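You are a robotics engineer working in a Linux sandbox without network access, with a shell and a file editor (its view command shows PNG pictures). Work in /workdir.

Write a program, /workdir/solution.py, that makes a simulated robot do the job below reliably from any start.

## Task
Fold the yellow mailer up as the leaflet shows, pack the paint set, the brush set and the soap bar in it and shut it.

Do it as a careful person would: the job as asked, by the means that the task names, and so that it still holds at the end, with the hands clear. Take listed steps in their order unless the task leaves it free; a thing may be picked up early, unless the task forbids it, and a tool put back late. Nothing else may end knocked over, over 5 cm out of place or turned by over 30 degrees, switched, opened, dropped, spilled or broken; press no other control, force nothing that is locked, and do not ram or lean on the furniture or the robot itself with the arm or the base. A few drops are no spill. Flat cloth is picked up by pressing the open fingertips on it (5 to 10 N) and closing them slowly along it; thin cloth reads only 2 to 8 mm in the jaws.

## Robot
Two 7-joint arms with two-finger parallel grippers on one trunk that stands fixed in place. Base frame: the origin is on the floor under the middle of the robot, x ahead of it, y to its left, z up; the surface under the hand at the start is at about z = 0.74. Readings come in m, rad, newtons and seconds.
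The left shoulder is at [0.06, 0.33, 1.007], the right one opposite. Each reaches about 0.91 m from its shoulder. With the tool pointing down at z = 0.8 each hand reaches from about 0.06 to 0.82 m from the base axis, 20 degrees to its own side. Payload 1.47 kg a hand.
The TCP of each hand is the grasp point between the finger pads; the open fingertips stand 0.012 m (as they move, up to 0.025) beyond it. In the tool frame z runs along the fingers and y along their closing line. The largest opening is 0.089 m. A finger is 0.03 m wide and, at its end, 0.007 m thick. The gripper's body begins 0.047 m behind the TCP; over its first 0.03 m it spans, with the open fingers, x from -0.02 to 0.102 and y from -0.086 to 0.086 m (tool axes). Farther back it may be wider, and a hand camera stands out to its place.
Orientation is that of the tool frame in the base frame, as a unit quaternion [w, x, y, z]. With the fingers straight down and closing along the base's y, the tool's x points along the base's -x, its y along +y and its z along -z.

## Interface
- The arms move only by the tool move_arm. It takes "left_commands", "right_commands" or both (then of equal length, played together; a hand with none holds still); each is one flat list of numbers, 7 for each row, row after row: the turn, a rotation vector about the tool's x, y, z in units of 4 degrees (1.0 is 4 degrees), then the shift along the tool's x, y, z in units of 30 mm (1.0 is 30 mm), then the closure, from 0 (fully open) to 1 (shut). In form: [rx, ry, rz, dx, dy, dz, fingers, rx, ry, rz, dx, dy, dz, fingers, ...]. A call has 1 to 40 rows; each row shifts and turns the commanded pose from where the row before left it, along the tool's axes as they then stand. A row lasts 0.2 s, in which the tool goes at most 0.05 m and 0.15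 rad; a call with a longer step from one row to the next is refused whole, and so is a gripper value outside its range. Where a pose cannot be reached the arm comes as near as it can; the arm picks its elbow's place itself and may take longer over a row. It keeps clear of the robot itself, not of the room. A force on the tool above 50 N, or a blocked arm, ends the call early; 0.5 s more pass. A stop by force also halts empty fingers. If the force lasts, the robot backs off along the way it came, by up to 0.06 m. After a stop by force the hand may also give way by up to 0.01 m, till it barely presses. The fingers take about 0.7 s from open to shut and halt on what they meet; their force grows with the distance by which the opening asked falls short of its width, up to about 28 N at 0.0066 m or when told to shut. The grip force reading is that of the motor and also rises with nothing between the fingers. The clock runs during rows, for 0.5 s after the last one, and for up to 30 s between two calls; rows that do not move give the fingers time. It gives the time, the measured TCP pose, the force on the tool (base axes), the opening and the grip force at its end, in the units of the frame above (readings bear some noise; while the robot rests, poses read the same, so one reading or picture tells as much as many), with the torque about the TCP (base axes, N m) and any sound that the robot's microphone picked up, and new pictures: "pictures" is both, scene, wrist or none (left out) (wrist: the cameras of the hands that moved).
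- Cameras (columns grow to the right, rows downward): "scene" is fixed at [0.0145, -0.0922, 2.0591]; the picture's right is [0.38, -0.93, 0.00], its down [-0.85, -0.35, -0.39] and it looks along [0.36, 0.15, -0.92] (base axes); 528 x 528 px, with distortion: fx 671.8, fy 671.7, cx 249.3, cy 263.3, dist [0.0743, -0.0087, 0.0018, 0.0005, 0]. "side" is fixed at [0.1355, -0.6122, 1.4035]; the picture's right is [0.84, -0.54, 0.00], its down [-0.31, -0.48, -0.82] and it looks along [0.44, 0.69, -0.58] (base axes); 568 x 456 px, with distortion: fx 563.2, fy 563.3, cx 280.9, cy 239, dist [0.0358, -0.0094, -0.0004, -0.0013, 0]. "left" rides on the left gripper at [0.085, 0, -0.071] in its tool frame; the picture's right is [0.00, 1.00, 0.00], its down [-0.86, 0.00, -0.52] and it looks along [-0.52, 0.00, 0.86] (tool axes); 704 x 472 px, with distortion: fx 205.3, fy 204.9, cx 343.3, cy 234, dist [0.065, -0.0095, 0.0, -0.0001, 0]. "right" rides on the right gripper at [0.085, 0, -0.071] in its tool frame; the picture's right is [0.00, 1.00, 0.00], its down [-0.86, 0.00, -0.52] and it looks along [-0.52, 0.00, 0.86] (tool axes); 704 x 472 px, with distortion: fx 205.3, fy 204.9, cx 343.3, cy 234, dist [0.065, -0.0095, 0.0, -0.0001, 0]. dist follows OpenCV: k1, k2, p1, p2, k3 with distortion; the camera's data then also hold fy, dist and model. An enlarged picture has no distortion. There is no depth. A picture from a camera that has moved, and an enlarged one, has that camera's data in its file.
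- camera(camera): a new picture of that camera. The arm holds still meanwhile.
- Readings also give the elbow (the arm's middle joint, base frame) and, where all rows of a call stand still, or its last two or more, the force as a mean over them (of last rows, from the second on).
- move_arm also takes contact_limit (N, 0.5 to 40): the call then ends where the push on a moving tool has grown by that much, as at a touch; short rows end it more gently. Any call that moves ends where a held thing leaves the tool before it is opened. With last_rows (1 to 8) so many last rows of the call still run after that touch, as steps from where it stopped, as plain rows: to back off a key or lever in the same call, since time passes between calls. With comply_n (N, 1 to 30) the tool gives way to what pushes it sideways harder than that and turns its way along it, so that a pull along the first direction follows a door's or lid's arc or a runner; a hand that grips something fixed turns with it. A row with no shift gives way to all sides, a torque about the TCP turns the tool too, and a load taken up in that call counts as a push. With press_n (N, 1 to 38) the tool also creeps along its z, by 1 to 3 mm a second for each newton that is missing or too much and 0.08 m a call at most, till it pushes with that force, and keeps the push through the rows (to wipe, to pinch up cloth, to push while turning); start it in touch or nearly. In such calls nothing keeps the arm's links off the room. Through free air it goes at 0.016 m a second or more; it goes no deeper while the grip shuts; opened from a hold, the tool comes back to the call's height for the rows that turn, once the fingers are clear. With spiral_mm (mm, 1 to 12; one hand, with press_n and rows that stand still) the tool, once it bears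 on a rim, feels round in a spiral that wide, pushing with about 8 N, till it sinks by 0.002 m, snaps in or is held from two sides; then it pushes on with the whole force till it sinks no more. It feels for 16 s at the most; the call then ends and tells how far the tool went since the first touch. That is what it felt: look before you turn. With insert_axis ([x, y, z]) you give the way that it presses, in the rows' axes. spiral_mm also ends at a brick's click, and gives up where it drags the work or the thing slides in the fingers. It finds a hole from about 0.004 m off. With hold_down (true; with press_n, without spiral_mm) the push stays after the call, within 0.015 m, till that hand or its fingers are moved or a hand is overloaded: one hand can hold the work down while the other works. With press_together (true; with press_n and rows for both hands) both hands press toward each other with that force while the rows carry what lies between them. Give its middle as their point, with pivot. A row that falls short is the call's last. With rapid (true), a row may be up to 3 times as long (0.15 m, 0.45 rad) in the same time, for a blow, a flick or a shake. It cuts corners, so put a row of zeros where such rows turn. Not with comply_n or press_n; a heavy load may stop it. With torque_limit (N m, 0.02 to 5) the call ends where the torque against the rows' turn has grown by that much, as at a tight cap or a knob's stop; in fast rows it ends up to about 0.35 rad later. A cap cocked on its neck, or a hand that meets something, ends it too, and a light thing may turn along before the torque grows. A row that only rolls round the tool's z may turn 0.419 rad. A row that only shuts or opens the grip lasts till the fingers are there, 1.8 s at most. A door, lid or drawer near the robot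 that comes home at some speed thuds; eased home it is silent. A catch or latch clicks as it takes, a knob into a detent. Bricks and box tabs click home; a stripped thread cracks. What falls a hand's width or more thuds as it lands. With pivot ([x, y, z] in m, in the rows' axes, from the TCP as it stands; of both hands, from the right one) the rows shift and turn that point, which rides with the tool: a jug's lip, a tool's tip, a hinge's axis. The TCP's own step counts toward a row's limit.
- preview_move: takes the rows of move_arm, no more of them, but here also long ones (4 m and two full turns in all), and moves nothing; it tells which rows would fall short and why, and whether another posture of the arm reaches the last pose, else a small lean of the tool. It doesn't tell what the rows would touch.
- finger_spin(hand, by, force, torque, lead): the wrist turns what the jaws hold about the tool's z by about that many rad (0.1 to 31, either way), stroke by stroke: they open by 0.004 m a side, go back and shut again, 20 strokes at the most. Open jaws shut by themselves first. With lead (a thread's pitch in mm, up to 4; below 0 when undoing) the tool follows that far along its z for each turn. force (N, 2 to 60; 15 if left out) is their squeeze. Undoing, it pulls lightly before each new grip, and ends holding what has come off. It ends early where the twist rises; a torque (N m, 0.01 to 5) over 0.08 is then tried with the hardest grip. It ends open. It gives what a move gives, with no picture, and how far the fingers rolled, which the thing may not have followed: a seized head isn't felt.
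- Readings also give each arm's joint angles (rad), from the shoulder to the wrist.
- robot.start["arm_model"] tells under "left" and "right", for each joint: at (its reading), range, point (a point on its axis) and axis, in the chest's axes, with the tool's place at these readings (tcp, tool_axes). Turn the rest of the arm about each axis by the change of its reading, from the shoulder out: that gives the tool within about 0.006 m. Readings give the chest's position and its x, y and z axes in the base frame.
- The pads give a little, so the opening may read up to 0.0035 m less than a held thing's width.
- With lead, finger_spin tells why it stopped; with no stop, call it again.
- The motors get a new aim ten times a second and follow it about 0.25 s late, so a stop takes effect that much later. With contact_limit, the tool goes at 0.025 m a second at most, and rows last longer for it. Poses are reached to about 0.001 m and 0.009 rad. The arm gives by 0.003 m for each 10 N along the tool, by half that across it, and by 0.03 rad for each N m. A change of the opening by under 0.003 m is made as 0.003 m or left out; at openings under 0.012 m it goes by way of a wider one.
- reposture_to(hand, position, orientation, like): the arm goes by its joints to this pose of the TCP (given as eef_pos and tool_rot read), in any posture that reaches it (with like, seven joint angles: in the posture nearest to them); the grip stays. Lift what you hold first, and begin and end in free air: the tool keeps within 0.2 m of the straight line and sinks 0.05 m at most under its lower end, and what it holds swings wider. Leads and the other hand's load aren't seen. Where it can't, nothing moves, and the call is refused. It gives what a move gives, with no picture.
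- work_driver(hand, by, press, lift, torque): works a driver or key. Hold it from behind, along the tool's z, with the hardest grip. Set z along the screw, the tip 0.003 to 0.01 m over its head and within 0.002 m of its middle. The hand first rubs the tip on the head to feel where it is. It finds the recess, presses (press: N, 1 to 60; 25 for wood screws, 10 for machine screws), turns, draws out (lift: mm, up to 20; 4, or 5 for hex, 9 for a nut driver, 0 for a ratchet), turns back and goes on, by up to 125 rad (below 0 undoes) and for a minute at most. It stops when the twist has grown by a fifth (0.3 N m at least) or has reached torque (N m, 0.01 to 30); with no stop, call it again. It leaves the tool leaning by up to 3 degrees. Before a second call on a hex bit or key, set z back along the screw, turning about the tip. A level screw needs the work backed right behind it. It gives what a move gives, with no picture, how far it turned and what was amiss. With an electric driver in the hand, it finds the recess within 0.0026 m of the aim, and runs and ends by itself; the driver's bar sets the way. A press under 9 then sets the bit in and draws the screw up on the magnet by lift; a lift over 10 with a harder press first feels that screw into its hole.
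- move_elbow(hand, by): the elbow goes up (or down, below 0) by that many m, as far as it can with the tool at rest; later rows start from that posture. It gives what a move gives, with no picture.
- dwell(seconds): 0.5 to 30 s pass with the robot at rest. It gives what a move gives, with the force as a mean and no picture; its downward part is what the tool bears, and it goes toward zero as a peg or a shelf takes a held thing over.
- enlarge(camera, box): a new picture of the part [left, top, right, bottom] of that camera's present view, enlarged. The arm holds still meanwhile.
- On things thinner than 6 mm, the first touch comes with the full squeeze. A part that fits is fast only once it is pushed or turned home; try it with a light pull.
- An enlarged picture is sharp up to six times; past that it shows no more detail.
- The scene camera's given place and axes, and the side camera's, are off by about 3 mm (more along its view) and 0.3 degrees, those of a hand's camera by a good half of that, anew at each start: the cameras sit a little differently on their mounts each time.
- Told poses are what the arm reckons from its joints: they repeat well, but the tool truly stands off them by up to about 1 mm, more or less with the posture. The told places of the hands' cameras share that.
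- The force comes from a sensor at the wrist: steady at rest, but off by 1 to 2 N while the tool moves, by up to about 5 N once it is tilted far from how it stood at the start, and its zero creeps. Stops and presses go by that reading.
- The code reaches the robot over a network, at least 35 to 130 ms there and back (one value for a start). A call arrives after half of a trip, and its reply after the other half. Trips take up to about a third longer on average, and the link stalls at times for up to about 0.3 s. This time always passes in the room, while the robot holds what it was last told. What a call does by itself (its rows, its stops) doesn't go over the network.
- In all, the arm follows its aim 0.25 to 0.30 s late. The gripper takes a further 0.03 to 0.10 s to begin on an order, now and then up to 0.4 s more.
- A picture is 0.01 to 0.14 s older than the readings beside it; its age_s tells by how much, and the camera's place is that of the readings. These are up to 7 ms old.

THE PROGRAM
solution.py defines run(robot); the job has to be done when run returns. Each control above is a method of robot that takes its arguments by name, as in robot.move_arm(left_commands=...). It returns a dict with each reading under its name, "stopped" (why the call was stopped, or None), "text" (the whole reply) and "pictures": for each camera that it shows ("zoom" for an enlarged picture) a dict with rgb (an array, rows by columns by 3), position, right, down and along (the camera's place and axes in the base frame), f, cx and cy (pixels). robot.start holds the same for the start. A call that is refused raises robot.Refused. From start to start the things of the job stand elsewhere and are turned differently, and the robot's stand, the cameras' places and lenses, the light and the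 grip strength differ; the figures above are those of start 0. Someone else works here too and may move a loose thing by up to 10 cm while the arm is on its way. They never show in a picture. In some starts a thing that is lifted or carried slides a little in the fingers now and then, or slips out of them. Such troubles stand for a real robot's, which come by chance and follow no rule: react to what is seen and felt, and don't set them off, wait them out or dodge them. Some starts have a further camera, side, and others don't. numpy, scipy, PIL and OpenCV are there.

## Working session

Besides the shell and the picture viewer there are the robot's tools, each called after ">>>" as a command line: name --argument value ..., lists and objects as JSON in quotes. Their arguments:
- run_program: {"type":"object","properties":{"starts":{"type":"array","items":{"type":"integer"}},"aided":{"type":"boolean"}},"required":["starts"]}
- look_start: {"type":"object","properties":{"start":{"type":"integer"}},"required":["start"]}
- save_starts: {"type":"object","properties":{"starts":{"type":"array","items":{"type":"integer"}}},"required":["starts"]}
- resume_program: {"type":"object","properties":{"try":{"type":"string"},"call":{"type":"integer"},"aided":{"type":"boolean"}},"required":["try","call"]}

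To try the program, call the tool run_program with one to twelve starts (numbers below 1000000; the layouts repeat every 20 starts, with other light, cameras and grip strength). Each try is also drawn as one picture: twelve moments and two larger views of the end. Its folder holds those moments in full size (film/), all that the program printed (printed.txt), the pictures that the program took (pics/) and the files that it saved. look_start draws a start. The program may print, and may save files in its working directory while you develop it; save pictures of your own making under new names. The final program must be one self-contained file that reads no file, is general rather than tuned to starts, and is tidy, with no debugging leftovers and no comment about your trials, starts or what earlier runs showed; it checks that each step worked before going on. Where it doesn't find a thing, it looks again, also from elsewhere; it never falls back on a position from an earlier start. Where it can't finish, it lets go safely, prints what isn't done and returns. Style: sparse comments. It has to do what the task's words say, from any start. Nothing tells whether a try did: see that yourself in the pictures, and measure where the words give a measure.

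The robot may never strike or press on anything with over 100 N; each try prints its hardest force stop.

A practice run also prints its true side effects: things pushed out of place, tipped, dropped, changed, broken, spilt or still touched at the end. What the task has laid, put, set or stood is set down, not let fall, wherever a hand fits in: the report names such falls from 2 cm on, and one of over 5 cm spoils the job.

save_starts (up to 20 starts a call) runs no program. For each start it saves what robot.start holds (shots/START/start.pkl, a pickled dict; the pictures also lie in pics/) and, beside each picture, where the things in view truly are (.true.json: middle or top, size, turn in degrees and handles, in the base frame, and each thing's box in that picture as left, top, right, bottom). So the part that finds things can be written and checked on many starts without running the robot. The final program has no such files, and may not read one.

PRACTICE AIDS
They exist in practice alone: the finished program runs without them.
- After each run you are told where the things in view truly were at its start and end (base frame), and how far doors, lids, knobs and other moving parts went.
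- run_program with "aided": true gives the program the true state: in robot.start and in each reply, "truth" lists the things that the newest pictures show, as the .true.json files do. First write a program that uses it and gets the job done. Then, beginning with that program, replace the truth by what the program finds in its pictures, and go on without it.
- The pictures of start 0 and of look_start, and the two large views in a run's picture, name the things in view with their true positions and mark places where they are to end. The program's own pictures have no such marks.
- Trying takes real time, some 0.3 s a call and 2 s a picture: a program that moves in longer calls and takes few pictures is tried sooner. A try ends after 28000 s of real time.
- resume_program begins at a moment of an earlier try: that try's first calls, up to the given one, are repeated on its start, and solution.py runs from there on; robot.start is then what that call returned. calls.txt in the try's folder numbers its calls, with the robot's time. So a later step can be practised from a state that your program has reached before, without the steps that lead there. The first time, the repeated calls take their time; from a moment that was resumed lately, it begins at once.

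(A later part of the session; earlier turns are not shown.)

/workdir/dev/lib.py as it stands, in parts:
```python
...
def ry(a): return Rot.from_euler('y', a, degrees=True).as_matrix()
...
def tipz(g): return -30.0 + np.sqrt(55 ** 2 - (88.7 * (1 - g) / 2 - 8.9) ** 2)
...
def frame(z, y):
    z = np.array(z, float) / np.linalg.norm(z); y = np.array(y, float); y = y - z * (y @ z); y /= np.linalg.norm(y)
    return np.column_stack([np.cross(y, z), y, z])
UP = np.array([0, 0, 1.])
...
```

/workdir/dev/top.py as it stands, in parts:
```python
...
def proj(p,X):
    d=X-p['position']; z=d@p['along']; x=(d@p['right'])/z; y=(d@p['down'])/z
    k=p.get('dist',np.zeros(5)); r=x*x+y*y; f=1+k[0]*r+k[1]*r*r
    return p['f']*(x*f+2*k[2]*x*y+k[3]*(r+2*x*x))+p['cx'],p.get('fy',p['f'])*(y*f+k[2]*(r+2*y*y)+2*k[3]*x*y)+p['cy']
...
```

>>> run_program --starts '[0]' --aided true

```text
start 0: the program ran to its end; ended at 24 s after 25 calls; force stops 0; side effects: none; picture: runs/017_start0/film.png
truly, at the start (base frame, m): yellow mailer middle [0.45, 0.025, 0.741], turned -92.0 degrees; paint set middle [0.398, 0.343, 0.749], turned -175.0 degrees; yellow mailer inside top [0.454, 0.025, 0.743], turned -92.0 degrees; brush set middle [0.649, -0.24, 0.748], turned -14.0 degrees; soap bar middle [0.6, 0.2, 0.749], turned 167.0 degrees; yellow mailer left wall top middle [0.454, 0.185, 0.741], turned to 0.0 degrees (shut 90.0, open 0.0); yellow mailer left inner wall middle [0.455, 0.219, 0.741], turned to 0.0 degrees (shut 90.0, open 0.0); yellow mailer left outer wall middle [0.453, 0.15, 0.741], turned to 0.0 degrees (shut 90.0, open 0.0); yellow mailer left front ear middle [0.361, 0.145, 0.741], turned to -0.0 degrees (shut 90.0, open 0.0); yellow mailer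 right front ear middle [0.354, -0.09, 0.741], turned to -0.0 degrees (shut 90.0, open 0.0); yellow mailer right outer wall middle [0.446, -0.1, 0.741], turned to 0.0 degrees (shut 90.0, open 0.0); yellow mailer right wall top middle [0.445, -0.135, 0.741], turned to 0.0 degrees (shut 90.0, open 0.0); yellow mailer right inner wall middle [0.444, -0.169, 0.741], turned to 0.0 degrees (shut 90.0, open 0.0); yellow mailer left back ear middle [0.545, 0.14, 0.741], turned to 0.0 degrees (shut 90.0, open 0.0); yellow mailer front wall middle [0.357, 0.028, 0.741], turned to 0.0 degrees (shut 90.0, open 0.0); yellow mailer right back ear middle [0.538, -0.095, 0.741], turned to 0.0 degrees (shut 90.0, open 0.0)
truly, at the end (base frame, m): yellow mailer middle [0.444, 0.025, 0.742], turned -92.0 degrees; paint set middle [0.398, 0.343, 0.749], turned -175.0 degrees; yellow mailer inside top [0.448, 0.025, 0.743], turned -92.0 degrees; brush set middle [0.649, -0.24, 0.748], turned -14.0 degrees; soap bar middle [0.6, 0.2, 0.749], turned 167.0 degrees; yellow mailer front wall middle [0.351, 0.029, 0.742], turned to 0.1 degrees (shut 90.0, open 0.0); yellow mailer right front ear middle [0.348, -0.089, 0.742], turned to 0.0 degrees (shut 90.0, open 0.0); yellow mailer right outer wall middle [0.439, -0.1, 0.742], turned to 0.0 degrees (shut 90.0, open 0.0); yellow mailer right wall top middle [0.438, -0.134, 0.742], turned to -0.0 degrees (shut 90.0, open 0.0); yellow mailer back wall middle [0.537, 0.022, 0.742], turned to -0.0 degrees (shut 90.0, open 0.0); yellow mailer right inner wall middle [0.437, -0.169, 0.742], turned to -0.0 degrees (shut 90.0, open 0.0); yellow mailer right back ear middle [0.531, -0.095, 0.742], turned to 0.0 degrees (shut 90.0, open 0.0); yellow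 mailer left front ear middle [0.357, 0.146, 0.742], turned to 0.0 degrees (shut 90.0, open 0.0); yellow mailer left outer wall middle [0.449, 0.15, 0.742], turned to 0.0 degrees (shut 90.0, open 0.0); yellow mailer left wall top middle [0.45, 0.185, 0.742], turned to 0.0 degrees (shut 90.0, open 0.0); yellow mailer left back ear middle [0.54, 0.139, 0.742], turned to 0.0 degrees (shut 90.0, open 0.0)
truly, parts that move: yellow mailer left wall top turns from 90 (shut) to 0 (open) degrees: 0 at the start, 0 to 0 on the way, 0 at the end; yellow mailer left inner wall turns from 90 (shut) to 0 (open) degrees: 0 at the start, 0 to 0 on the way, 0 at the end; yellow mailer left outer wall turns from 90 (shut) to 0 (open) degrees: 0 at the start, 0 to 0.1 on the way, 0 at the end; yellow mailer left front ear turns from 90 (shut) to 0 (open) degrees: -0 at the start, -0 to -0 on the way, 0 at the end; yellow mailer right front ear turns from 90 (shut) to 0 (open) degrees: -0 at the start, -0 to -0 on the way, 0 at the end; yellow mailer right outer wall turns from 90 (shut) to 0 (open) degrees: 0 at the start, 0 to 0 on the way, 0 at the end; yellow mailer right wall top turns from 90 (shut) to 0 (open) degrees: 0 at the start, 0 to 0 on the way, -0 at the end; yellow mailer right inner wall turns from 90 (shut) to 0 (open) degrees: 0 at the start, 0 to 0 on the way, -0 at the end
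[0.45  0.025 0.74 ] -1.6239298974957874
  t10.6 right p[ 0.3652 -0.0172  0.7537] err[1.6034 0.3685 8.2029] ea0.2 F[-3.8 -5.2 17.2] gap0.0891 
  t11.8 right p[ 0.3667 -0.0156  0.7564] err[0.8831 2.0314 7.6048] ea0.4 F[-5.2 -2.9 16.1] gap0.0823 
  t13.1 right p[ 0.3687 -0.0156  0.7598] err[2.1079 2.0534 6.9166] ea1.6 F[-3.  -0.8 12.7] gap0.0802 
   grip 10.2 [-0.14, -0.61, -0.03]
==  t0 [0.453, 0.026, 0.741] -92.0 0 bw:0 fw:4 lbe:0 lfe:0 low:0 lwt:0 rbe:0 rfe:0 riw:-0 row:0 rwt:-0
  t14.6 right p[ 0.3706 -0.0153  0.7634] err[2.72   2.3899 6.5237] ea1.6 F[-2.5 -1.2 12.4] gap0.0792 
   grip 10.3 [-0.11, -0.62, -0.03]
==  t0 [0.454, 0.026, 0.741] -92.0 0 bw:-0 fw:10 lbe:0 lfe:0 low:0 lwt:0 rbe:0 rfe:0 riw:-0 row:0 rwt:-0
  t16.1 right p[ 0.3741 -0.0164  0.7656] err[4.4075 1.3413 4.9525] ea1.2 F[-0.7 -0.7  1.9] gap0.0734 stopped in row 1 (right hand): the held thing left the tool; the commanded pose is now the measured one
   grip 0.0 [0.02, -0.03, -0.03]
==  t0 [0.449, 0.026, 0.742] -92.0 0 bw:-0 fw:0 lbe:0 lfe:0 low:0 lwt:0 rbe:0 rfe:0 riw:-0 row:0 rwt:-0
  t17.0 right p[ 0.376  -0.0165  0.7671] err[3.987  1.3071 2.9947] ea0.7 F[ 1.4 -0.7  4.3] gap0.0745 
   grip 2.4 [0.07, -0.22, -0.04]
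==  t0 [0.447, 0.026, 0.742] -92.0 0 bw:-0 fw:0 lbe:0 lfe:0 low:0 lwt:0 rbe:0 rfe:0 riw:-0 row:0 rwt:-0
  t18.4 right p[ 0.3774 -0.0173  0.7689] err[2.5908 0.5864 1.7429] ea0.4 F[ 0.5 -1.3  3.8] gap0.0704 
   grip 0.9 [0.07, -0.2, -0.06]
==  t0 [0.444, 0.025, 0.741] -92.0 0 bw:-0 fw:0 lbe:0 lfe:0 low:0 lwt:0 rbe:0 rfe:0 riw:-0 row:0 rwt:-0
  t19.3 right p[ 0.3804 -0.0174  0.7712] err[2.3682 0.5777 1.4888] ea0.3 F[ 0.1 -1.1  4.2] gap0.0683 
   grip 0.1 [0.12, -0.19, -0.08]
==  t0 [0.442, 0.025, 0.741] -92.0 0 bw:-0 fw:0 lbe:0 lfe:0 low:0 lwt:0 rbe:0 rfe:0 riw:-0 row:0 rwt:-0
  t20.2 right p[ 0.3841 -0.0177  0.7737] err[2.4883 0.3792 2.0188] ea0.3 F[ 0.5 -0.6  4.7] gap0.0663 
   grip 0.4 [0.16, -0.2, -0.1]
==  t0 [0.442, 0.025, 0.742] -92.0 0 bw:-0 fw:0 lbe:0 lfe:0 low:0 lwt:0 rbe:0 rfe:0 riw:-0 row:0 rwt:-0
  t21.1 right p[ 0.388  -0.0185  0.7752] err[ 2.5407 -0.3117  2.2095] ea0.3 F[ 0.7 -2.1  4.5] gap0.0643 
   grip 0.1 [0.19, -0.24, -0.21]
==  t0 [0.441, 0.025, 0.742] -92.0 0 bw:-0 fw:0 lbe:0 lfe:0 low:0 lwt:0 rbe:0 rfe:0 riw:-0 row:0 rwt:-0
== free t0 [0.444, 0.025, 0.742] -92.0 0 bw:-0 fw:0 lbe:0 lfe:0 low:0 lwt:0 rbe:0 rfe:0 riw:-0 row:0 rwt:-0
```

```bash
cd /workdir
cat dev/top.py; python3 - <<'E'
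import pickle
s=pickle.load(open('/workdir/shots/0/start.pkl','rb'))
print(s.keys()); print(s['arm_model']['right']); print({k:(v if k!='rgb' else v.shape) for k,v in s['pictures']['scene'].items()})
E
```

```text
import pickle,numpy as np,cv2
from PIL import Image
def proj(p,X):
    d=X-p['position']; z=d@p['along']; x=(d@p['right'])/z; y=(d@p['down'])/z
    k=p.get('dist',np.zeros(5)); r=x*x+y*y; f=1+k[0]*r+k[1]*r*r
    return p['f']*(x*f+2*k[2]*x*y+k[3]*(r+2*x*x))+p['cx'],p.get('fy',p['f'])*(y*f+k[2]*(r+2*y*y)+2*k[3]*x*y)+p['cy']
xs=np.arange(1.05,0.0,-.004);ys=np.arange(.65,-.65,-.004)
X=np.stack([xs[:,None]+0*ys,ys+0*xs[:,None],.74+0*xs[:,None]+0*ys],-1)
T=[]
for s in range(20):
    p=pickle.load(open(f'shots/{s}/start.pkl','rb'))['pictures']['scene']
    x,y=proj(p,X); o=cv2.remap(p['rgb'],x.astype('f4'),y.astype('f4'),cv2.INTER_LINEAR)
    for u in (.2,.4,.6,.8): cv2.line(o,(0,int((1.05-u)/.004)),(400,int((1.05-u)/.004)),(255,0,0),1)
    cv2.line(o,(162,0),(162,400),(255,0,0),1); cv2.putText(o,str(s),(2,20),0,.7,(255,255,0),2); T.append(o)
Image.fromarray(np.vstack([np.hstack(T[i:i+5]) for i in range(0,20,5)])).save('/tmp/a.png')
dict_keys(['stopped', 'text', 'clock', 'left_eef_pos', 'left_tool_rot', 'left_ft_force', 'left_torque', 'left_finger_gap', 'left_grip_force', 'left_joint angles', 'left_elbow', 'right_eef_pos', 'right_tool_rot', 'right_ft_force', 'right_torque', 'right_finger_gap', 'right_grip_force', 'right_joint angles', 'right_elbow', 'chest position', 'chest axes', 'pictures', 'arm_model'])
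{'at': [0.84055, -0.32655, -0.19391, 2.04692, -0.06213, 1.41494, -2.47505], 'range': [[-3.05433, 3.05433], [-2.02458, 2.05949], [-3.05433, 3.05433], [-0.05236, 3.15905], [-3.05433, 3.05433], [-1.65806, 3.10669], [-3.05433, 3.05433]], 'point': [[0.06, -0.33, 0.0], [0.06, -0.33, 0.0], [-0.0027, -0.4, 0.2775], [0.0374, -0.3704, 0.294], [0.3157, -0.1577, 0.3176], [0.3157, -0.1577, 0.3176], [0.3755, -0.1106, 0.2207]], 'axis': [[0.0, 0.0, 1.0], [-0.745, 0.667, 0.0], [-0.214, -0.239, 0.9471], [-0.6094, 0.7905, 0.0618], [0.7766, 0.6108, -0.1543], [-0.6181, 0.7861, 0.0004], [0.0005, 0.0009, -1.0]], 'slides': [False, False, False, False, False, False, False], 'tcp': [0.3756, -0.1105, 0.0709], 'tool_axes': [[-1.0, 0.0001, -0.0005], [0.0001, 1.0, 0.0009], [0.0005, 0.0009, -1.0]]}
{'position': array([ 0.0145, -0.0922,  2.0591]), 'right': array([ 0.3782, -0.9257,  0.    ]), 'down': array([-0.851 , -0.3477, -0.3936]), 'along': array([ 0.3644,  0.1489, -0.9193]), 'f': 671.8, 'cx': 249.3, 'cy': 263.3, 'fy': 671.7, 'dist': array([ 0.0743, -0.0087,  0.0018,  0.0005,  0.    ]), 'model': 'radial', 'age_s': 0.081, 'rgb': (528, 528, 3)}
```

```bash
cd /workdir; cat > dev/model.py <<'E'
import pickle, numpy as np, cv2
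from scipy.spatial.transform import Rotation as Rot
from scipy.optimize import least_squares
exec(open('/workdir/dev/lib.py').read())
def rect(u0, u1, v0, v1): return [(u0, v0), (u1, v0), (u1, v1), (u0, v1)]
def blank():
    P = {'floor': (None, None, None, rect(-61.5, 61.5, -93, 93)),
         'front': ('floor', -61.5, (-1, 0), rect(-124.5, -61.5, -90.5, 90.5)),
         'back': ('floor', 61.5, (1, 0), rect(61.5, 124.5, -90.5, 90.5)),
         'lid': ('back', 124.5, (1, 0), rect(124.5, 244, -82.7, 82.7)),
         'tuck': ('lid', 244, (1, 0), [(244, -77.2), (281, -77.2), (295, -71.3), (301, -57.2), (301, 57.2), (295, 71.3), (281, 77.2), (244, 77.2)])}
    ear = [(65, 90.3), (122, 90.3), (120, 122), (106.5, 147), (65, 147)]
    wing = [(128, 82.7), (238, 82.7), (218.5, 135.5), (178, 135.5), (160, 121), (141, 107), (130.5, 92)]
    for n, k in (('L', 1), ('R', -1)):
        m = lambda q, j=1: [(j * u, k * v) for u, v in q]
        P['fear' + n] = ('front', 90.3 * k, (0, k), m(ear, -1)); P['bear' + n] = ('back', 90.3 * k, (0, k), m(ear))
        P['outer' + n] = ('floor', 93 * k, (0, k), m(rect(-62.8, 62.8, 93, 156)))
        P['top' + n] = ('outer' + n, 156 * k, (0, k), m(rect(-60, 60, 156, 163)))
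        P['inner' + n] = ('top' + n, 163 * k, (0, k), m([(-58.5, 163), (58.5, 163), (55.5, 225), (-55.5, 225)]))
        P['wing' + n] = ('lid', 82.7 * k, (0, k), m(wing))
    return P
BL = blank()
def fold(a):
    T = {}; out = {}
    for n, (par, at, o, poly) in BL.items():
        M = np.eye(4)
        if par:
            o = np.array([*o, 0.]); h = np.abs(o) * at + [0, 0, 1.3]; R = Rot.from_rotvec(np.cross(o, [0, 0, 1]) * np.radians(a.get(n, 0))).as_matrix()
            M[:3, :3] = R; M[:3, 3] = h - R @ h; M = T[par] @ M
        T[n] = M; out[n] = np.array([(u, v, 1.3) for u, v in poly]) @ M[:3, :3].T + M[:3, 3]
    return T, out
def samples(step=3):
    S = {}
    for n, (_, _, _, poly) in BL.items():
        q = np.array(poly, 'f4'); lo, hi = q.min(0), q.max(0)
        G = [(u, v) for u in np.arange(lo[0], hi[0], step) for v in np.arange(lo[1], hi[1], step) if cv2.pointPolygonTest(q, (float(u), float(v)), False) >= 0]
        for p0, p1 in zip(q, np.roll(q, -1, 0)): G += [tuple(p0 + (p1 - p0) * t) for t in np.linspace(0, 1, int(np.linalg.norm(p1 - p0) / 2) + 2)]
        S[n] = np.array([(u, v, 1.3) for u, v in G])
    return S
SM = samples()
def gripper(gap):
    """boxes in the frame of the midpoint between the tips (mm)"""
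    t = tipz(1 - gap / 88.7); h = gap / 2; B = {}
    for k in (1, -1):
        y = lambda a, b: sorted((k * a, k * b))
        B[f'pad{k}'] = (-16, 16, *y(h, h + 7), -40, 0); B[f'rib{k}'] = (-8, 8, *y(h + 7, h + 14), -44, -8)
        B[f'link{k}'] = (-16, 16, *y(h, (h + 14 + 52 + h * .77) / 2), -61, -44); B[f'knuck{k}'] = (-20, 20, *y(min(h, 20), 52 + h * .77), -70 - t - 15, -61)
    B['body'] = (-27, 27, -52, 52, -t - 100, -t - 47); B['body2'] = (-38, 38, -45, 45, -t - 160, -t - 100)
    B['wrist'] = (-48, 48, -48, 48, -t - 280, -t - 160)
    B['cam'] = (75, 107, -16, 16, -t - 100, -t - 66); B['stalk'] = (35, 95, -12, 12, -t - 130, -t - 95); B['box'] = (-60, -35, -25, 25, -t - 122, -t - 82)
    return B
def corners(b): return np.array([(x, y, z) for x in b[0:2] for y in b[2:4] for z in b[4:6]])
def sdist(b, Q):
    lo = np.array(b[0::2]); hi = np.array(b[1::2]); d = np.maximum(lo - Q, Q - hi)
    return np.linalg.norm(np.maximum(d, 0), axis=1) + np.minimum(d.max(1), 0)
def clear(tip, R, gap, a, M=np.eye(4), lim=12, skip=()):
    """clearances of gripper parts from panels and table; tip in mm, M moves the mailer"""
    T, _ = fold(a); res = []
    for g, b in gripper(gap).items():
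        z = (corners(b) @ R.T + tip)[:, 2].min()
        res.append((z, g, 'table'))
        for n, S in SM.items():
            W = M @ T[n]; res.append((sdist(b, (S @ W[:3, :3].T + W[:3, 3] - tip) @ R).min() - 1.3, g, n))
    return ' '.join(f'{g}/{n}:{d:.0f}' for d, g, n in sorted(res) if d < lim and not any(g.startswith(s) for s in skip))
def between(t1, R1, g1, t2, R2, g2):
    best = (1e9,)
    for n2, b2 in gripper(g2).items():
        Q = np.stack(np.meshgrid(*[np.linspace(b2[2 * i], b2[2 * i + 1], 6) for i in range(3)]), -1).reshape(-1, 3) @ R2.T + t2
        for n1, b1 in gripper(g1).items(): best = min(best, (round(sdist(b1, (Q - t1) @ R1).min()), n1, n2))
    return best
AM = pickle.load(open('/workdir/shots/0/start.pkl', 'rb'))['arm_model']
def fk(h, q):
    m = AM[h]; R = np.eye(3); p = np.zeros(3); pts = []
    for a, c, d in zip(m['axis'], m['point'], q - np.array(m['at'])):
        pts.append(R @ c + p); Q = Rot.from_rotvec(np.array(a) / np.linalg.norm(a) * d).as_matrix(); p = p + R @ (c - Q @ c); R = R @ Q
    return R @ m['tcp'] + p + [0, 0, 1.007], R @ np.array(m['tool_axes']).T, np.array(pts) + [0, 0, 1.007]
def ik(h, p, R, q0=None):
    m = AM[h]; q0 = np.array(m['at']) if q0 is None else q0; lo, hi = np.array(m['range']).T
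    def f(q):
        P, Q, _ = fk(h, q); return np.r_[P - p, .2 * Rot.from_matrix(Q @ R.T).as_rotvec(), .002 * (q - q0)]
    r = least_squares(f, np.clip(q0, lo + 1e-3, hi - 1e-3), bounds=(lo, hi), max_nfev=60)
    return r.x, np.linalg.norm(r.fun[:6]) * 1e3
def hom(R=np.eye(3), about=(0, 0, 0), shift=(0, 0, 0)):
    M = np.eye(4); M[:3, :3] = R; M[:3, 3] = np.array(about) - R @ about + shift; return M
E
cat > /tmp/t.py <<'E'
exec(open('/workdir/dev/model.py').read())
def wall(th, o):
    t=np.radians(th); return o*np.cos(t)+UP*np.sin(t), -o*np.sin(t)+UP*np.cos(t)
U=np.array([1.,0,0]);V=np.array([0,1.,0])
print('front')
for gam in (0,15,25):
  for th in (90,136):
    S,N=wall(th,-U); z=-S*np.cos(np.radians(gam))+V*np.sin(np.radians(gam))
    for sg in(1,-1):
        R=frame(z,sg*N); print(gam,th,'cam',R[:,0].round(1),clear(np.array([-61.5,-30,1.3])+S*33,R,2.6,{'front':th},skip=('pad','rib','link')))
print('back')
for gam in (10,15,20):
  for th,pit in ((0,28),(45,20),(90,0),(90,19),(136,19),(136,0)):
    M=hom(ry(-pit),(-61.5,0,0)); S,N=wall(th,U); z=-V*np.cos(np.radians(gam))-S*np.sin(np.radians(gam))
    R=frame(z,N)
    if R[:,0]@S<0: R=frame(z,-N)
    tip=np.array([61.5,78,1.3])+S*55
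    print(gam,th,pit,clear(M[:3,:3]@tip+M[:3,3],M[:3,:3]@R,2.6,{'front':80,'back':th},M,skip=('pad','rib','link','knuck')))
E
python3 /tmp/t.py
cat > /tmp/e.py <<'E'
import pickle,numpy as np,cv2
src=open('/workdir/dev/top.py').read().split('xs=')[0]; exec(src)
xs=np.arange(.12,.6,.001);ys=np.arange(-.25,.25,.01)
X=np.stack([xs[:,None]+0*ys,ys+0*xs[:,None],.74+0*xs[:,None]+0*ys],-1)
for s in range(20):
    p=pickle.load(open(f'/workdir/shots/{s}/start.pkl','rb'))['pictures']['scene']
    x,y=proj(p,X); o=cv2.remap(p['rgb'],x.astype('f4'),y.astype('f4'),cv2.INTER_LINEAR).astype(float)
    m=(o[...,2]-o[...,0])/(o.sum(-1)+30)>.06
    e=np.array([xs[np.argmax(np.convolve(m[:,j],np.ones(6),'valid')>=6)] for j in range(len(ys))])
    print(s,np.percentile(e,[10,25,50]).round(3),end='; ')
E
python3 /tmp/e.py
```

```text
front
0 90 cam [-0.  1.  0.] 
0 90 cam [ 0. -1.  0.] 
0 136 cam [0. 1. 0.] 
0 136 cam [ 0. -1. -0.] 
15 90 cam [-0.   1.   0.3] 
15 90 cam [ 0.  -1.  -0.3] 
15 136 cam [0.2 1.  0.2] 
15 136 cam [-0.2 -1.  -0.2] 
25 90 cam [-0.   0.9  0.4] 
25 90 cam [ 0.  -0.9 -0.4] 
25 136 cam [0.3 0.9 0.3] 
25 136 cam [-0.3 -0.9 -0.3] 
back
10 0 28 body/bearL:4
10 45 20 body/bearL:4
10 90 0 body/bearL:4
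10 90 19 body/bearL:4
10 136 19 body/innerL:-6 body/topL:-6 body/outerL:-6 box/innerL:-5 body2/innerL:-5 body/bearL:4 body/table:11
10 136 0 body/table:-8 box/table:-7 body/innerL:-6 body/topL:-6 body/outerL:-6 wrist/table:-6 box/innerL:-5 body2/innerL:-5 body2/table:-4 body/bearL:4
15 0 28 body/bearL:6 cam/wingL:7
15 45 20 body/bearL:6 cam/wingL:7
15 90 0 body/bearL:6 cam/wingL:7
15 90 19 body/bearL:6 cam/wingL:7
15 136 19 body/topL:-4 body/outerL:-4 body/innerL:-3 box/innerL:-1 body2/innerL:2 body/bearL:6 cam/wingL:7
15 136 0 body/topL:-4 body/outerL:-4 body/innerL:-3 body/table:-3 box/innerL:-1 box/table:0 body2/innerL:2 body2/table:4 wrist/table:6 body/bearL:6 cam/wingL:7
20 0 28 cam/wingL:0 body/wingL:6 body/bearL:10
20 45 20 cam/wingL:0 body/wingL:6 body/bearL:10
20 90 0 cam/wingL:0 body/wingL:6 body/bearL:10
20 90 19 cam/wingL:0 body/wingL:6 body/bearL:10
20 136 19 body/topL:-0 body/outerL:-0 cam/wingL:0 body/innerL:1 box/innerL:5 body/wingL:6 body2/innerL:9 body/bearL:10
20 136 0 body/topL:-0 body/outerL:-0 cam/wingL:0 body/innerL:1 body/table:1 box/innerL:5 body/wingL:6 box/table:8 body2/innerL:9 body/bearL:10 body2/table:12
0 [0.12 0.12 0.12]; 1 [0.33 0.33 0.33]; 2 [0.12 0.12 0.12]; 3 [0.12  0.334 0.335]; 4 [0.12 0.12 0.12]; 5 [0.391 0.391 0.391]; 6 [0.12  0.161 0.283]; 7 [0.23  0.231 0.253]; 8 [0.12 0.12 0.12]; 9 [0.12  0.12  0.433]; 10 [0.12  0.372 0.374]; 11 [0.12 0.12 0.12]; 12 [0.12  0.38  0.382]; 13 [0.12 0.12 0.12]; 14 [0.12 0.12 0.12]; 15 [0.12 0.12 0.12]; 16 [0.12 0.12 0.12]; 17 [0.12  0.12  0.336]; 18 [0.12 0.12 0.12]; 19 [0.12  0.12  0.388]; 
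```

```bash
cd /workdir; sed -i 's/np.arange(.12,.6,.001)/np.arange(.19,.6,.001)/; s/\[10,25,50\]/[25]/' /tmp/e.py; python3 /tmp/e.py; echo
mkdir -p src; cat > src/core.py <<'E'
import cv2
import numpy as np
from scipy.spatial.transform import Rotation

# Lengths are in mm and angles in degrees; the origin lies on the table top, under the base frame's z axis.
TABLE = np.array([0.0, 0.0, 0.74])
OPEN = 88.7
CARD = 2.6
X, Y, Z = np.eye(3)
DOWN = np.diag([-1.0, 1.0, -1.0])
SIDE = {"left": 1, "right": -1}
OTHER = {"left": "right", "right": "left"}


class Trouble(Exception):
    pass


def vec(*a):
    return np.array(a, float)


def unit(v):
    return v / np.linalg.norm(v)


def sin(a):
    return np.sin(np.radians(a))


def cos(a):
    return np.cos(np.radians(a))


def bearing(v):
    return np.degrees(np.arctan2(v[1], v[0]))


def wrap(a, period=360):
    return (a + period / 2) % period - period / 2


def turn(axis, angle):
    return Rotation.from_rotvec(unit(axis) * np.radians(angle)).as_matrix()


def steps(a, b, size):
    return np.linspace(a, b, max(1, int(np.ceil(abs(b - a) / size))) + 1)[1:]


def aim(along, camera):
    """Tool axes with the fingers pointing along one direction and the camera toward another."""
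    z = unit(along)
    x = unit(camera - z * (camera @ z))
    return np.column_stack([x, np.cross(z, x), z])


def swing(along):
    axis = np.cross(-Z, along)
    size = np.linalg.norm(axis)
    return turn(axis, np.degrees(np.arctan2(size, -along[2]))) if size > 1e-9 else np.eye(3)


def finger_reach(gap):
    return np.sqrt(55 ** 2 - (max(gap, 0) / 2 - 8.9) ** 2) - 30


class Pose:
    """A frame; for a hand, the point between its fingertips and the opening."""

    def __init__(self, p, R=np.eye(3), gap=None):
        self.p, self.R, self.gap = np.array(p, float), R, gap

    def __matmul__(self, other):
        if isinstance(other, Pose):
            return Pose(self.p + self.R @ other.p, self.R @ other.R, other.gap)
        return np.asarray(other, float) @ self.R.T + self.p

    def inverse(self):
        return Pose(-self.R.T @ self.p, self.R.T)

    def moved(self, by):
        return Pose(self.p + by, self.R, self.gap)

    def back(self, by):
        return self.moved(-by * self.R[:, 2])

    def opened(self, gap):
        return Pose(self.p, self.R, gap)

    def tcp(self):
        return self.p - self.R[:, 2] * finger_reach(self.gap)

    @property
    def heading(self):
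        return bearing(self.R[:, 0])


def about(point, axis, angle):
    R = turn(axis, angle)
    return Pose(point - R @ point, R)


def flat(x, y, heading):
    return Pose([x, y, 0], turn(Z, heading))


class Arms:
    def __init__(self, robot):
        self.robot = robot
        self.last = dict(robot.start)
        self.aimed = {h: self.pose(h) for h in SIDE}

    def pose(self, hand):
        w, x, y, z = self.last[hand + "_tool_rot"]
        R = Rotation.from_quat([x, y, z, w]).as_matrix()
        gap = min(self.gap(hand), OPEN)
        return Pose((self.last[hand + "_eef_pos"] - TABLE) * 1e3 + R[:, 2] * finger_reach(gap), R, gap)

    def gap(self, hand):
        return self.last[hand + "_finger_gap"] * 1e3

    def force(self, hand):
        return np.array(self.last[hand + "_ft_force"])

    def call(self, name, **arguments):
        reply = getattr(self.robot, name)(**arguments)
        self.last.update(reply)
        return reply

    def go(self, speed=200, spin=40, rest=0, options=None, **paths):
        """Runs the hands through lists of poses together; returns why it was stopped, if it was."""
        paths = {h: p if isinstance(p, list) else [p] for h, p in paths.items()}
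        trail = {h: [self.aimed[h]] for h in paths}
        for i in range(max(map(len, paths.values()))):
            legs, count = {}, 1
            for h, path in paths.items():
                a, b = trail[h][-1], path[min(i, len(path) - 1)]
                b = b.opened(a.gap) if b.gap is None else b
                legs[h] = a, b, Rotation.from_matrix(a.R.T @ b.R).as_rotvec()
                angle = np.linalg.norm(legs[h][2])
                way = np.linalg.norm(b.tcp() - a.tcp())
                count = max(count, int(np.ceil(max(way / speed, np.degrees(angle) / spin) * 5 - 1e-6)))
            for h, (a, b, rv) in legs.items():
                for t in np.arange(1, count + 1) / count:
                    R = a.R @ Rotation.from_rotvec(rv * t).as_matrix()
                    trail[h].append(Pose(a.p + (b.p - a.p) * t, R, a.gap + (b.gap - a.gap) * t))
        for poses in trail.values():
            poses += poses[-1:] * rest
        for i in range(0, len(poses) - 1, 40):
            part = {h: t[i:i + 41] for h, t in trail.items()}
            rows = {h + "_commands": [x for a, b in zip(t, t[1:]) for x in self.row(a, b)] for h, t in part.items()}
            stopped = self.call("move_arm", **rows, **(options or {}))["stopped"]
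            for h, t in part.items():
                self.aimed[h] = self.pose(h) if stopped else t[-1]
            self.log(paths, stopped)
            if stopped:
                return stopped
        return None

    def log(self, hands, stopped):
        pass

    @staticmethod
    def row(a, b):
        rv = np.degrees(Rotation.from_matrix(a.R.T @ b.R).as_rotvec()) / 4
        shift = a.R.T @ (b.tcp() - a.tcp()) / 30
        return [float(x) for x in (*rv, *shift, np.clip(1 - b.gap / OPEN, 0, 1))]

    def roll_of(self, hand, pose):
        """The roll about the fingers, counted within the wrist's range."""
        roll = bearing(-(swing(pose.R[:, 2]).T @ pose.R)[:, 0])
        middle = bearing(pose.back(270).p - vec(60, 330 * SIDE[hand], 0)) + 178 * SIDE[hand]
        return middle + wrap(roll - middle)

    def route(self, hand, goal, height):
        """Poses up to a safe height, over to above the goal and down to it."""
        a = self.aimed[hand]
        goal = goal.opened(a.gap) if goal.gap is None else goal
        p, q = (vec(*t.p[:2], max(t.p[2], height)) for t in (a, goal))
        r0, r1 = self.roll_of(hand, a), self.roll_of(hand, goal)
        path = [Pose(p, a.R, a.gap)]
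        for t in steps(0, 1, 1 / (1 + abs(r1 - r0) // 45)):
            R = swing(unit(a.R[:, 2] * (1 - t) + goal.R[:, 2] * t)) @ turn(Z, r0 + (r1 - r0) * t) @ DOWN
            path.append(Pose(p + (q - p) * t, R, a.gap + (goal.gap - a.gap) * t))
        return path + [goal]

    def travel(self, hand, goal, height=150):
        return self.go(speed=240, spin=42, **{hand: self.route(hand, goal, height)})

    def dwell(self, seconds):
        self.call("dwell", seconds=seconds)
E
cat > src/dev.py <<'E'


import pickle
np.set_printoptions(precision=1, suppress=True, linewidth=200)
def _log(s, hands, stopped):
    s.ncalls = getattr(s, 'ncalls', 0)
    for h in hands:
        m = s.pose(h); a = s.aimed[h]; e = m.tcp() - a.tcp(); ea = np.degrees(Rotation.from_matrix(a.R.T @ m.R).magnitude())
        if VERB[0] or stopped or np.linalg.norm(e) > 12 or ea > 4:
            print(f" #{NC[0]} t{s.last['clock']:.0f} {h[0]} {m.p} e{e} a{ea:.1f} F{s.force(h)} T{np.array(s.last[h+'_torque'])*10} g{s.gap(h):.1f} {(stopped or '')[:110]}")
VERB = [False]; NC = [0]; TR = {}
Arms.log = _log
_call = Arms.call
def _c(s, name, **kw):
    NC[0] += 1; r = _call(s, name, **kw); _take(r); return r
def _take(r):
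    for t in r.get('truth') or []: TR[t['name'].replace('yellow mailer ', '')] = t
Arms.call = _c
def truth(arms, tag='', cams='scene'):
    keep = {k: v for k, v in TR.items() if 'now' not in v}; TR.clear(); TR.update(keep)
    for c in cams.split(','): arms.call('camera', camera=c)
    sh = lambda n: ''.join(w[0] for w in n.split()) if ' ' in n else n
    m = TR['yellow mailer']; c = (np.array(m['centre']) - TABLE) * 1e3
    print('==', tag, f'#{NC[0]}', c, m['yaw'] + 90, m['tilt'], ' '.join(f"{sh(n)}:{t['now']:.0f}" for n, t in sorted(TR.items()) if 'now' in t))
    return flat(c[0], c[1], m['yaw'] + 90)
def keep(arms, name, **more):
    pickle.dump(dict(aimed={h: (p.p, p.R, p.gap) for h, p in arms.aimed.items()}, n=NC[0], **{k: (v.p, v.R, v.gap) if isinstance(v, Pose) else v for k, v in more.items()}), open(f'/workdir/state_{name}.pkl', 'wb'))
    print('kept', name, 'at call', NC[0])
E
cat > mk <<'E'
#!/bin/bash
cd /workdir; cat src/core.py src/fold.py src/dev.py - > solution.py; python3 -m py_compile solution.py
E
chmod +x mk
cat > src/fold.py <<'E'


FRONT = vec(-61.5, 0, CARD / 2)
BACK = vec(61.5, 0, CARD / 2)


def front_grip(angle, v, height=33, lean=0, gap=0, side=-1):
    """A hand astride the front wall, in the mailer's frame."""
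    up = -X * cos(angle) + Z * sin(angle)
    return Pose(FRONT + up * height + Y * v, aim(-up * cos(lean) - side * Y * sin(lean), -side * Y), gap)


def back_grip(angle, gap=0):
    """The left hand astride the back wall's corner, over the ear, in the mailer's frame."""
    up = X * cos(angle) + Z * sin(angle)
    return Pose(BACK + up * 57 + Y * 77, aim(-Y * cos(14) - up * sin(14), up), gap)


def pitched(angle):
    return about(vec(-61.5, 0, 0), -Y, angle)
E
./mk <<'E'
def run(robot):
    A = Arms(robot); edge = 304
    A.go(left=Pose([350, 380, 300], DOWN), right=Pose([350, -280, 300], DOWN), speed=240)
    box = truth(A, 'start')
    hold = Pose([25, 45, CARD], aim(-Z - Y * .25, X), OPEN)
    hold = Pose([25, 40, CARD], aim(-Z - X * .2, X), 70)
    A.travel('left', (box @ hold).moved(Z * 8))
    VERB[0] = True
    A.go(left=(box @ hold).moved(-Z * 3.5), speed=25, rest=1)
    box = flat(edge + 124.5 - 32, 20, 0)
    A.go(left=(box @ hold).moved(-Z * 3.5), speed=60, spin=15, rest=1)
    box = truth(A, 'dragged')
    def scoop(a, push, gap):
        R = front_grip(65, 0).R; n = X * sin(65) + Z * cos(65)
        rim = FRONT + 63 * (-X * cos(a) + Z * sin(a)) - Y * 45
        return box @ Pose(rim + R[:, 2] * 24 + n * (gap / 2 + push), R, gap)
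    A.travel('right', scoop(0, -14, 80).back(40), 120)
    A.go(right=scoop(0, -14, 80), speed=80)
    A.go(right=scoop(0, 2, 80), speed=25)
    A.go(right=[scoop(a, 2, 80 - a * .8) for a in steps(0, 30, 5)], speed=40)
    truth(A, '30')
    A.go(right=[scoop(a, 1, 80 - a * .8) for a in steps(30, 65, 5)], speed=40)
    truth(A, '65')
    A.go(right=box @ front_grip(65, -45, gap=8), speed=30)
    A.go(right=box @ front_grip(65, -45), rest=3)
    A.go(left=A.aimed['left'].moved(Z * 30), speed=60)
    A.travel('left', Pose([450, 330, 250], aim(-Z, X), 40))
    box = truth(A, 'gripped')
    box = flat(edge + 145, 20, 0).moved(Z * 1.5)
    A.go(right=box @ front_grip(65, -45), speed=80)
    A.go(right=[box @ front_grip(a, -45) for a in steps(65, 136, 7)], speed=80)
    truth(A, '136')
    for i in range(4):
        A.dwell(30); print(A.last['right_torque'], A.force('right'))
    for a in (120, 105, 95, 90, 85, 80):
        A.go(right=[box @ front_grip(t, -45) for t in steps(a + 5, a, 7)], speed=80, rest=2)
    truth(A, '80')
E
```

```text
0 [0.19]; 1 [0.33]; 2 [0.19]; 3 [0.334]; 4 [0.19]; 5 [0.391]; 6 [0.213]; 7 [0.231]; 8 [0.19]; 9 [0.19]; 10 [0.372]; 11 [0.19]; 12 [0.38]; 13 [0.19]; 14 [0.19]; 15 [0.19]; 16 [0.19]; 17 [0.19]; 18 [0.19]; 19 [0.19]; 
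```

```bash
cd /workdir; cat > /tmp/e.py <<'E'
import pickle,numpy as np,cv2
src=open('/workdir/dev/top.py').read().split('xs=')[0]; exec(src)
xs=np.arange(.12,.56,.001);ys=np.arange(-.6,.6,.004)
X=np.stack([xs[:,None]+0*ys,ys+0*xs[:,None],.74+0*xs[:,None]+0*ys],-1)
T=[]
for s in range(20):
    p=pickle.load(open(f'/workdir/shots/{s}/start.pkl','rb'))['pictures']['scene']
    x,y=proj(p,X); o=cv2.remap(p['rgb'],x.astype('f4'),y.astype('f4'),cv2.INTER_LINEAR).astype(float)
    b=o[...,2]-o[...,0]; g=np.median(np.clip(b[4:]-b[:-4],-30,30),axis=1); g[:60]=0
    i=np.argmax(np.convolve(g,np.ones(3),'same')); print(s,round(xs[i+2]*1e3),round(g[i]),end='; ')
    o=o[::-2].astype('u1').copy(); o[(len(xs)-1-i-2)//2,::6]=(255,0,0); cv2.putText(o,str(s),(2,20),0,.7,(255,255,0),2); T.append(o)
from PIL import Image
Image.fromarray(np.vstack([np.hstack(T[i:i+4]) for i in range(0,20,4)])).save('/tmp/a.png')
E
python3 /tmp/e.py
```

```text
0 273 30; 1 327 30; 2 224 13; 3 330 30; 4 379 27; 5 388 30; 6 280 30; 7 226 30; 8 431 23; 9 405 7; 10 365 0; 11 328 26; 12 378 25; 13 282 24; 14 333 30; 15 380 2; 16 228 30; 17 183 3; 18 225 27; 19 384 30; 
```

View /tmp/a.png

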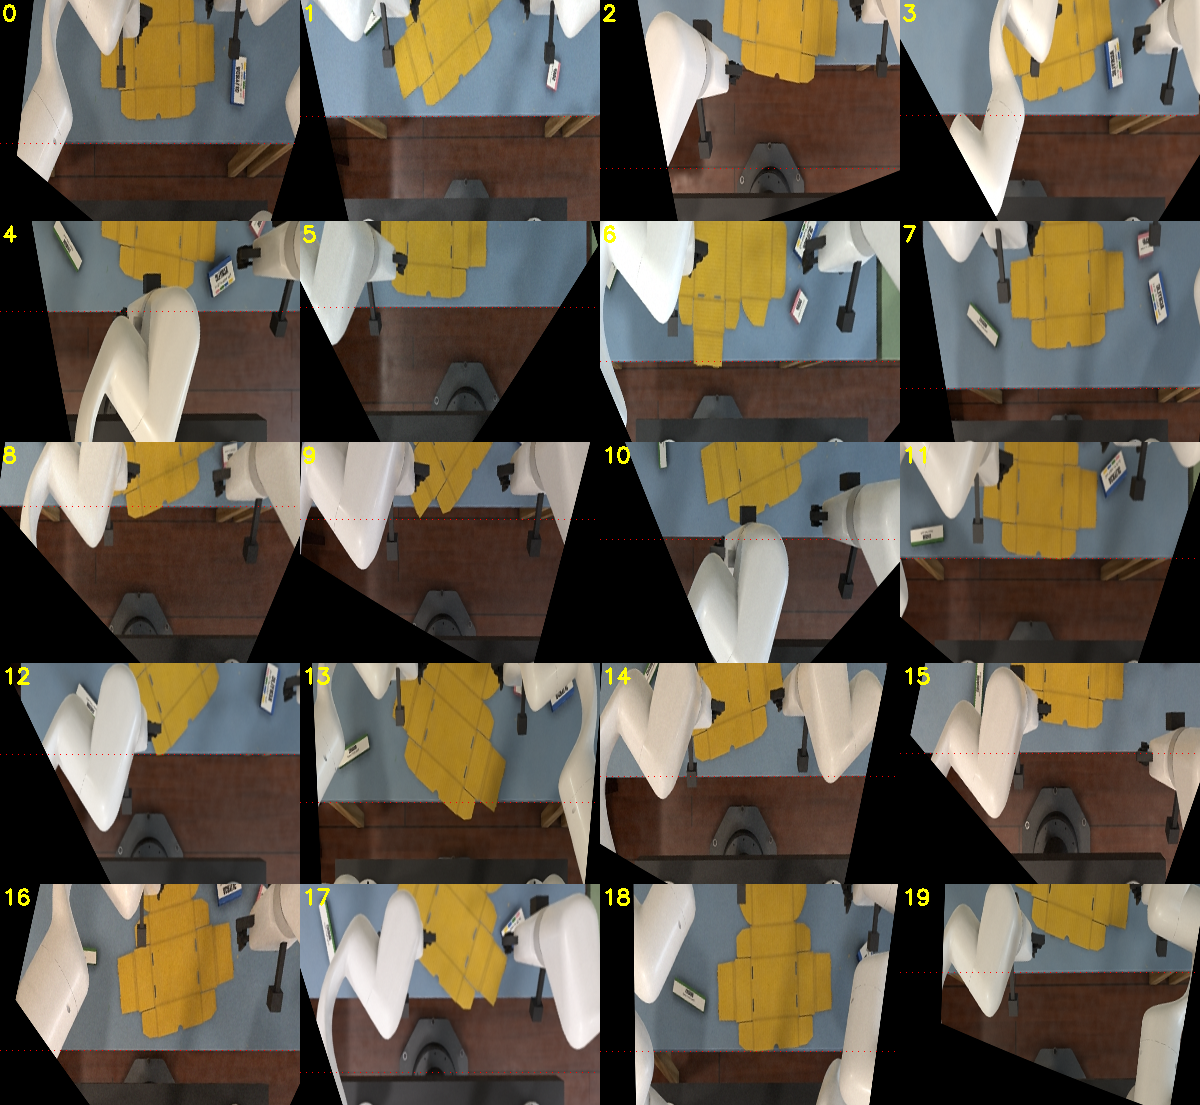

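```bash
cd /workdir; sed -i 's/edge = 304/edge = 273/' solution.py; cat > dev/log <<'E'
#!/bin/bash
cd /workdir; cat $(ls -d runs/${1:-*}_* | tail -1)/printed.txt
E
chmod +x dev/log; cat dev/show.py
```

```text
import sys,glob
from PIL import Image
# show.py RUNNO [pattern] [cols] [size] : montage of a run's pictures -> /tmp/a.png
d=sorted(glob.glob(f'/workdir/runs/{int(sys.argv[1]):03d}_*'))
fs=[]
for x in d:
  for p in (sys.argv[2] if len(sys.argv)>2 else '*zoom').split(','): fs+=sorted(glob.glob(f'{x}/pics/{p}.png'))
c=int(sys.argv[3]) if len(sys.argv)>3 else 3; S=int(sys.argv[4]) if len(sys.argv)>4 else 440
if len(sys.argv)>5: fs=eval('fs['+sys.argv[5]+']')
ims=[Image.open(f).convert('RGB') for f in fs]
ims=[i.resize((S,int(S*i.height/i.width)),Image.LANCZOS) for i in ims]; H=max(i.height for i in ims)
W=Image.new('RGB',(S*min(c,len(ims)),H*((len(ims)+c-1)//c)))
for k,i in enumerate(ims): W.paste(i,(k%c*S,k//c*H))
W.save('/tmp/a.png'); print([f.split('/')[-1][:-4] for f in fs])
```

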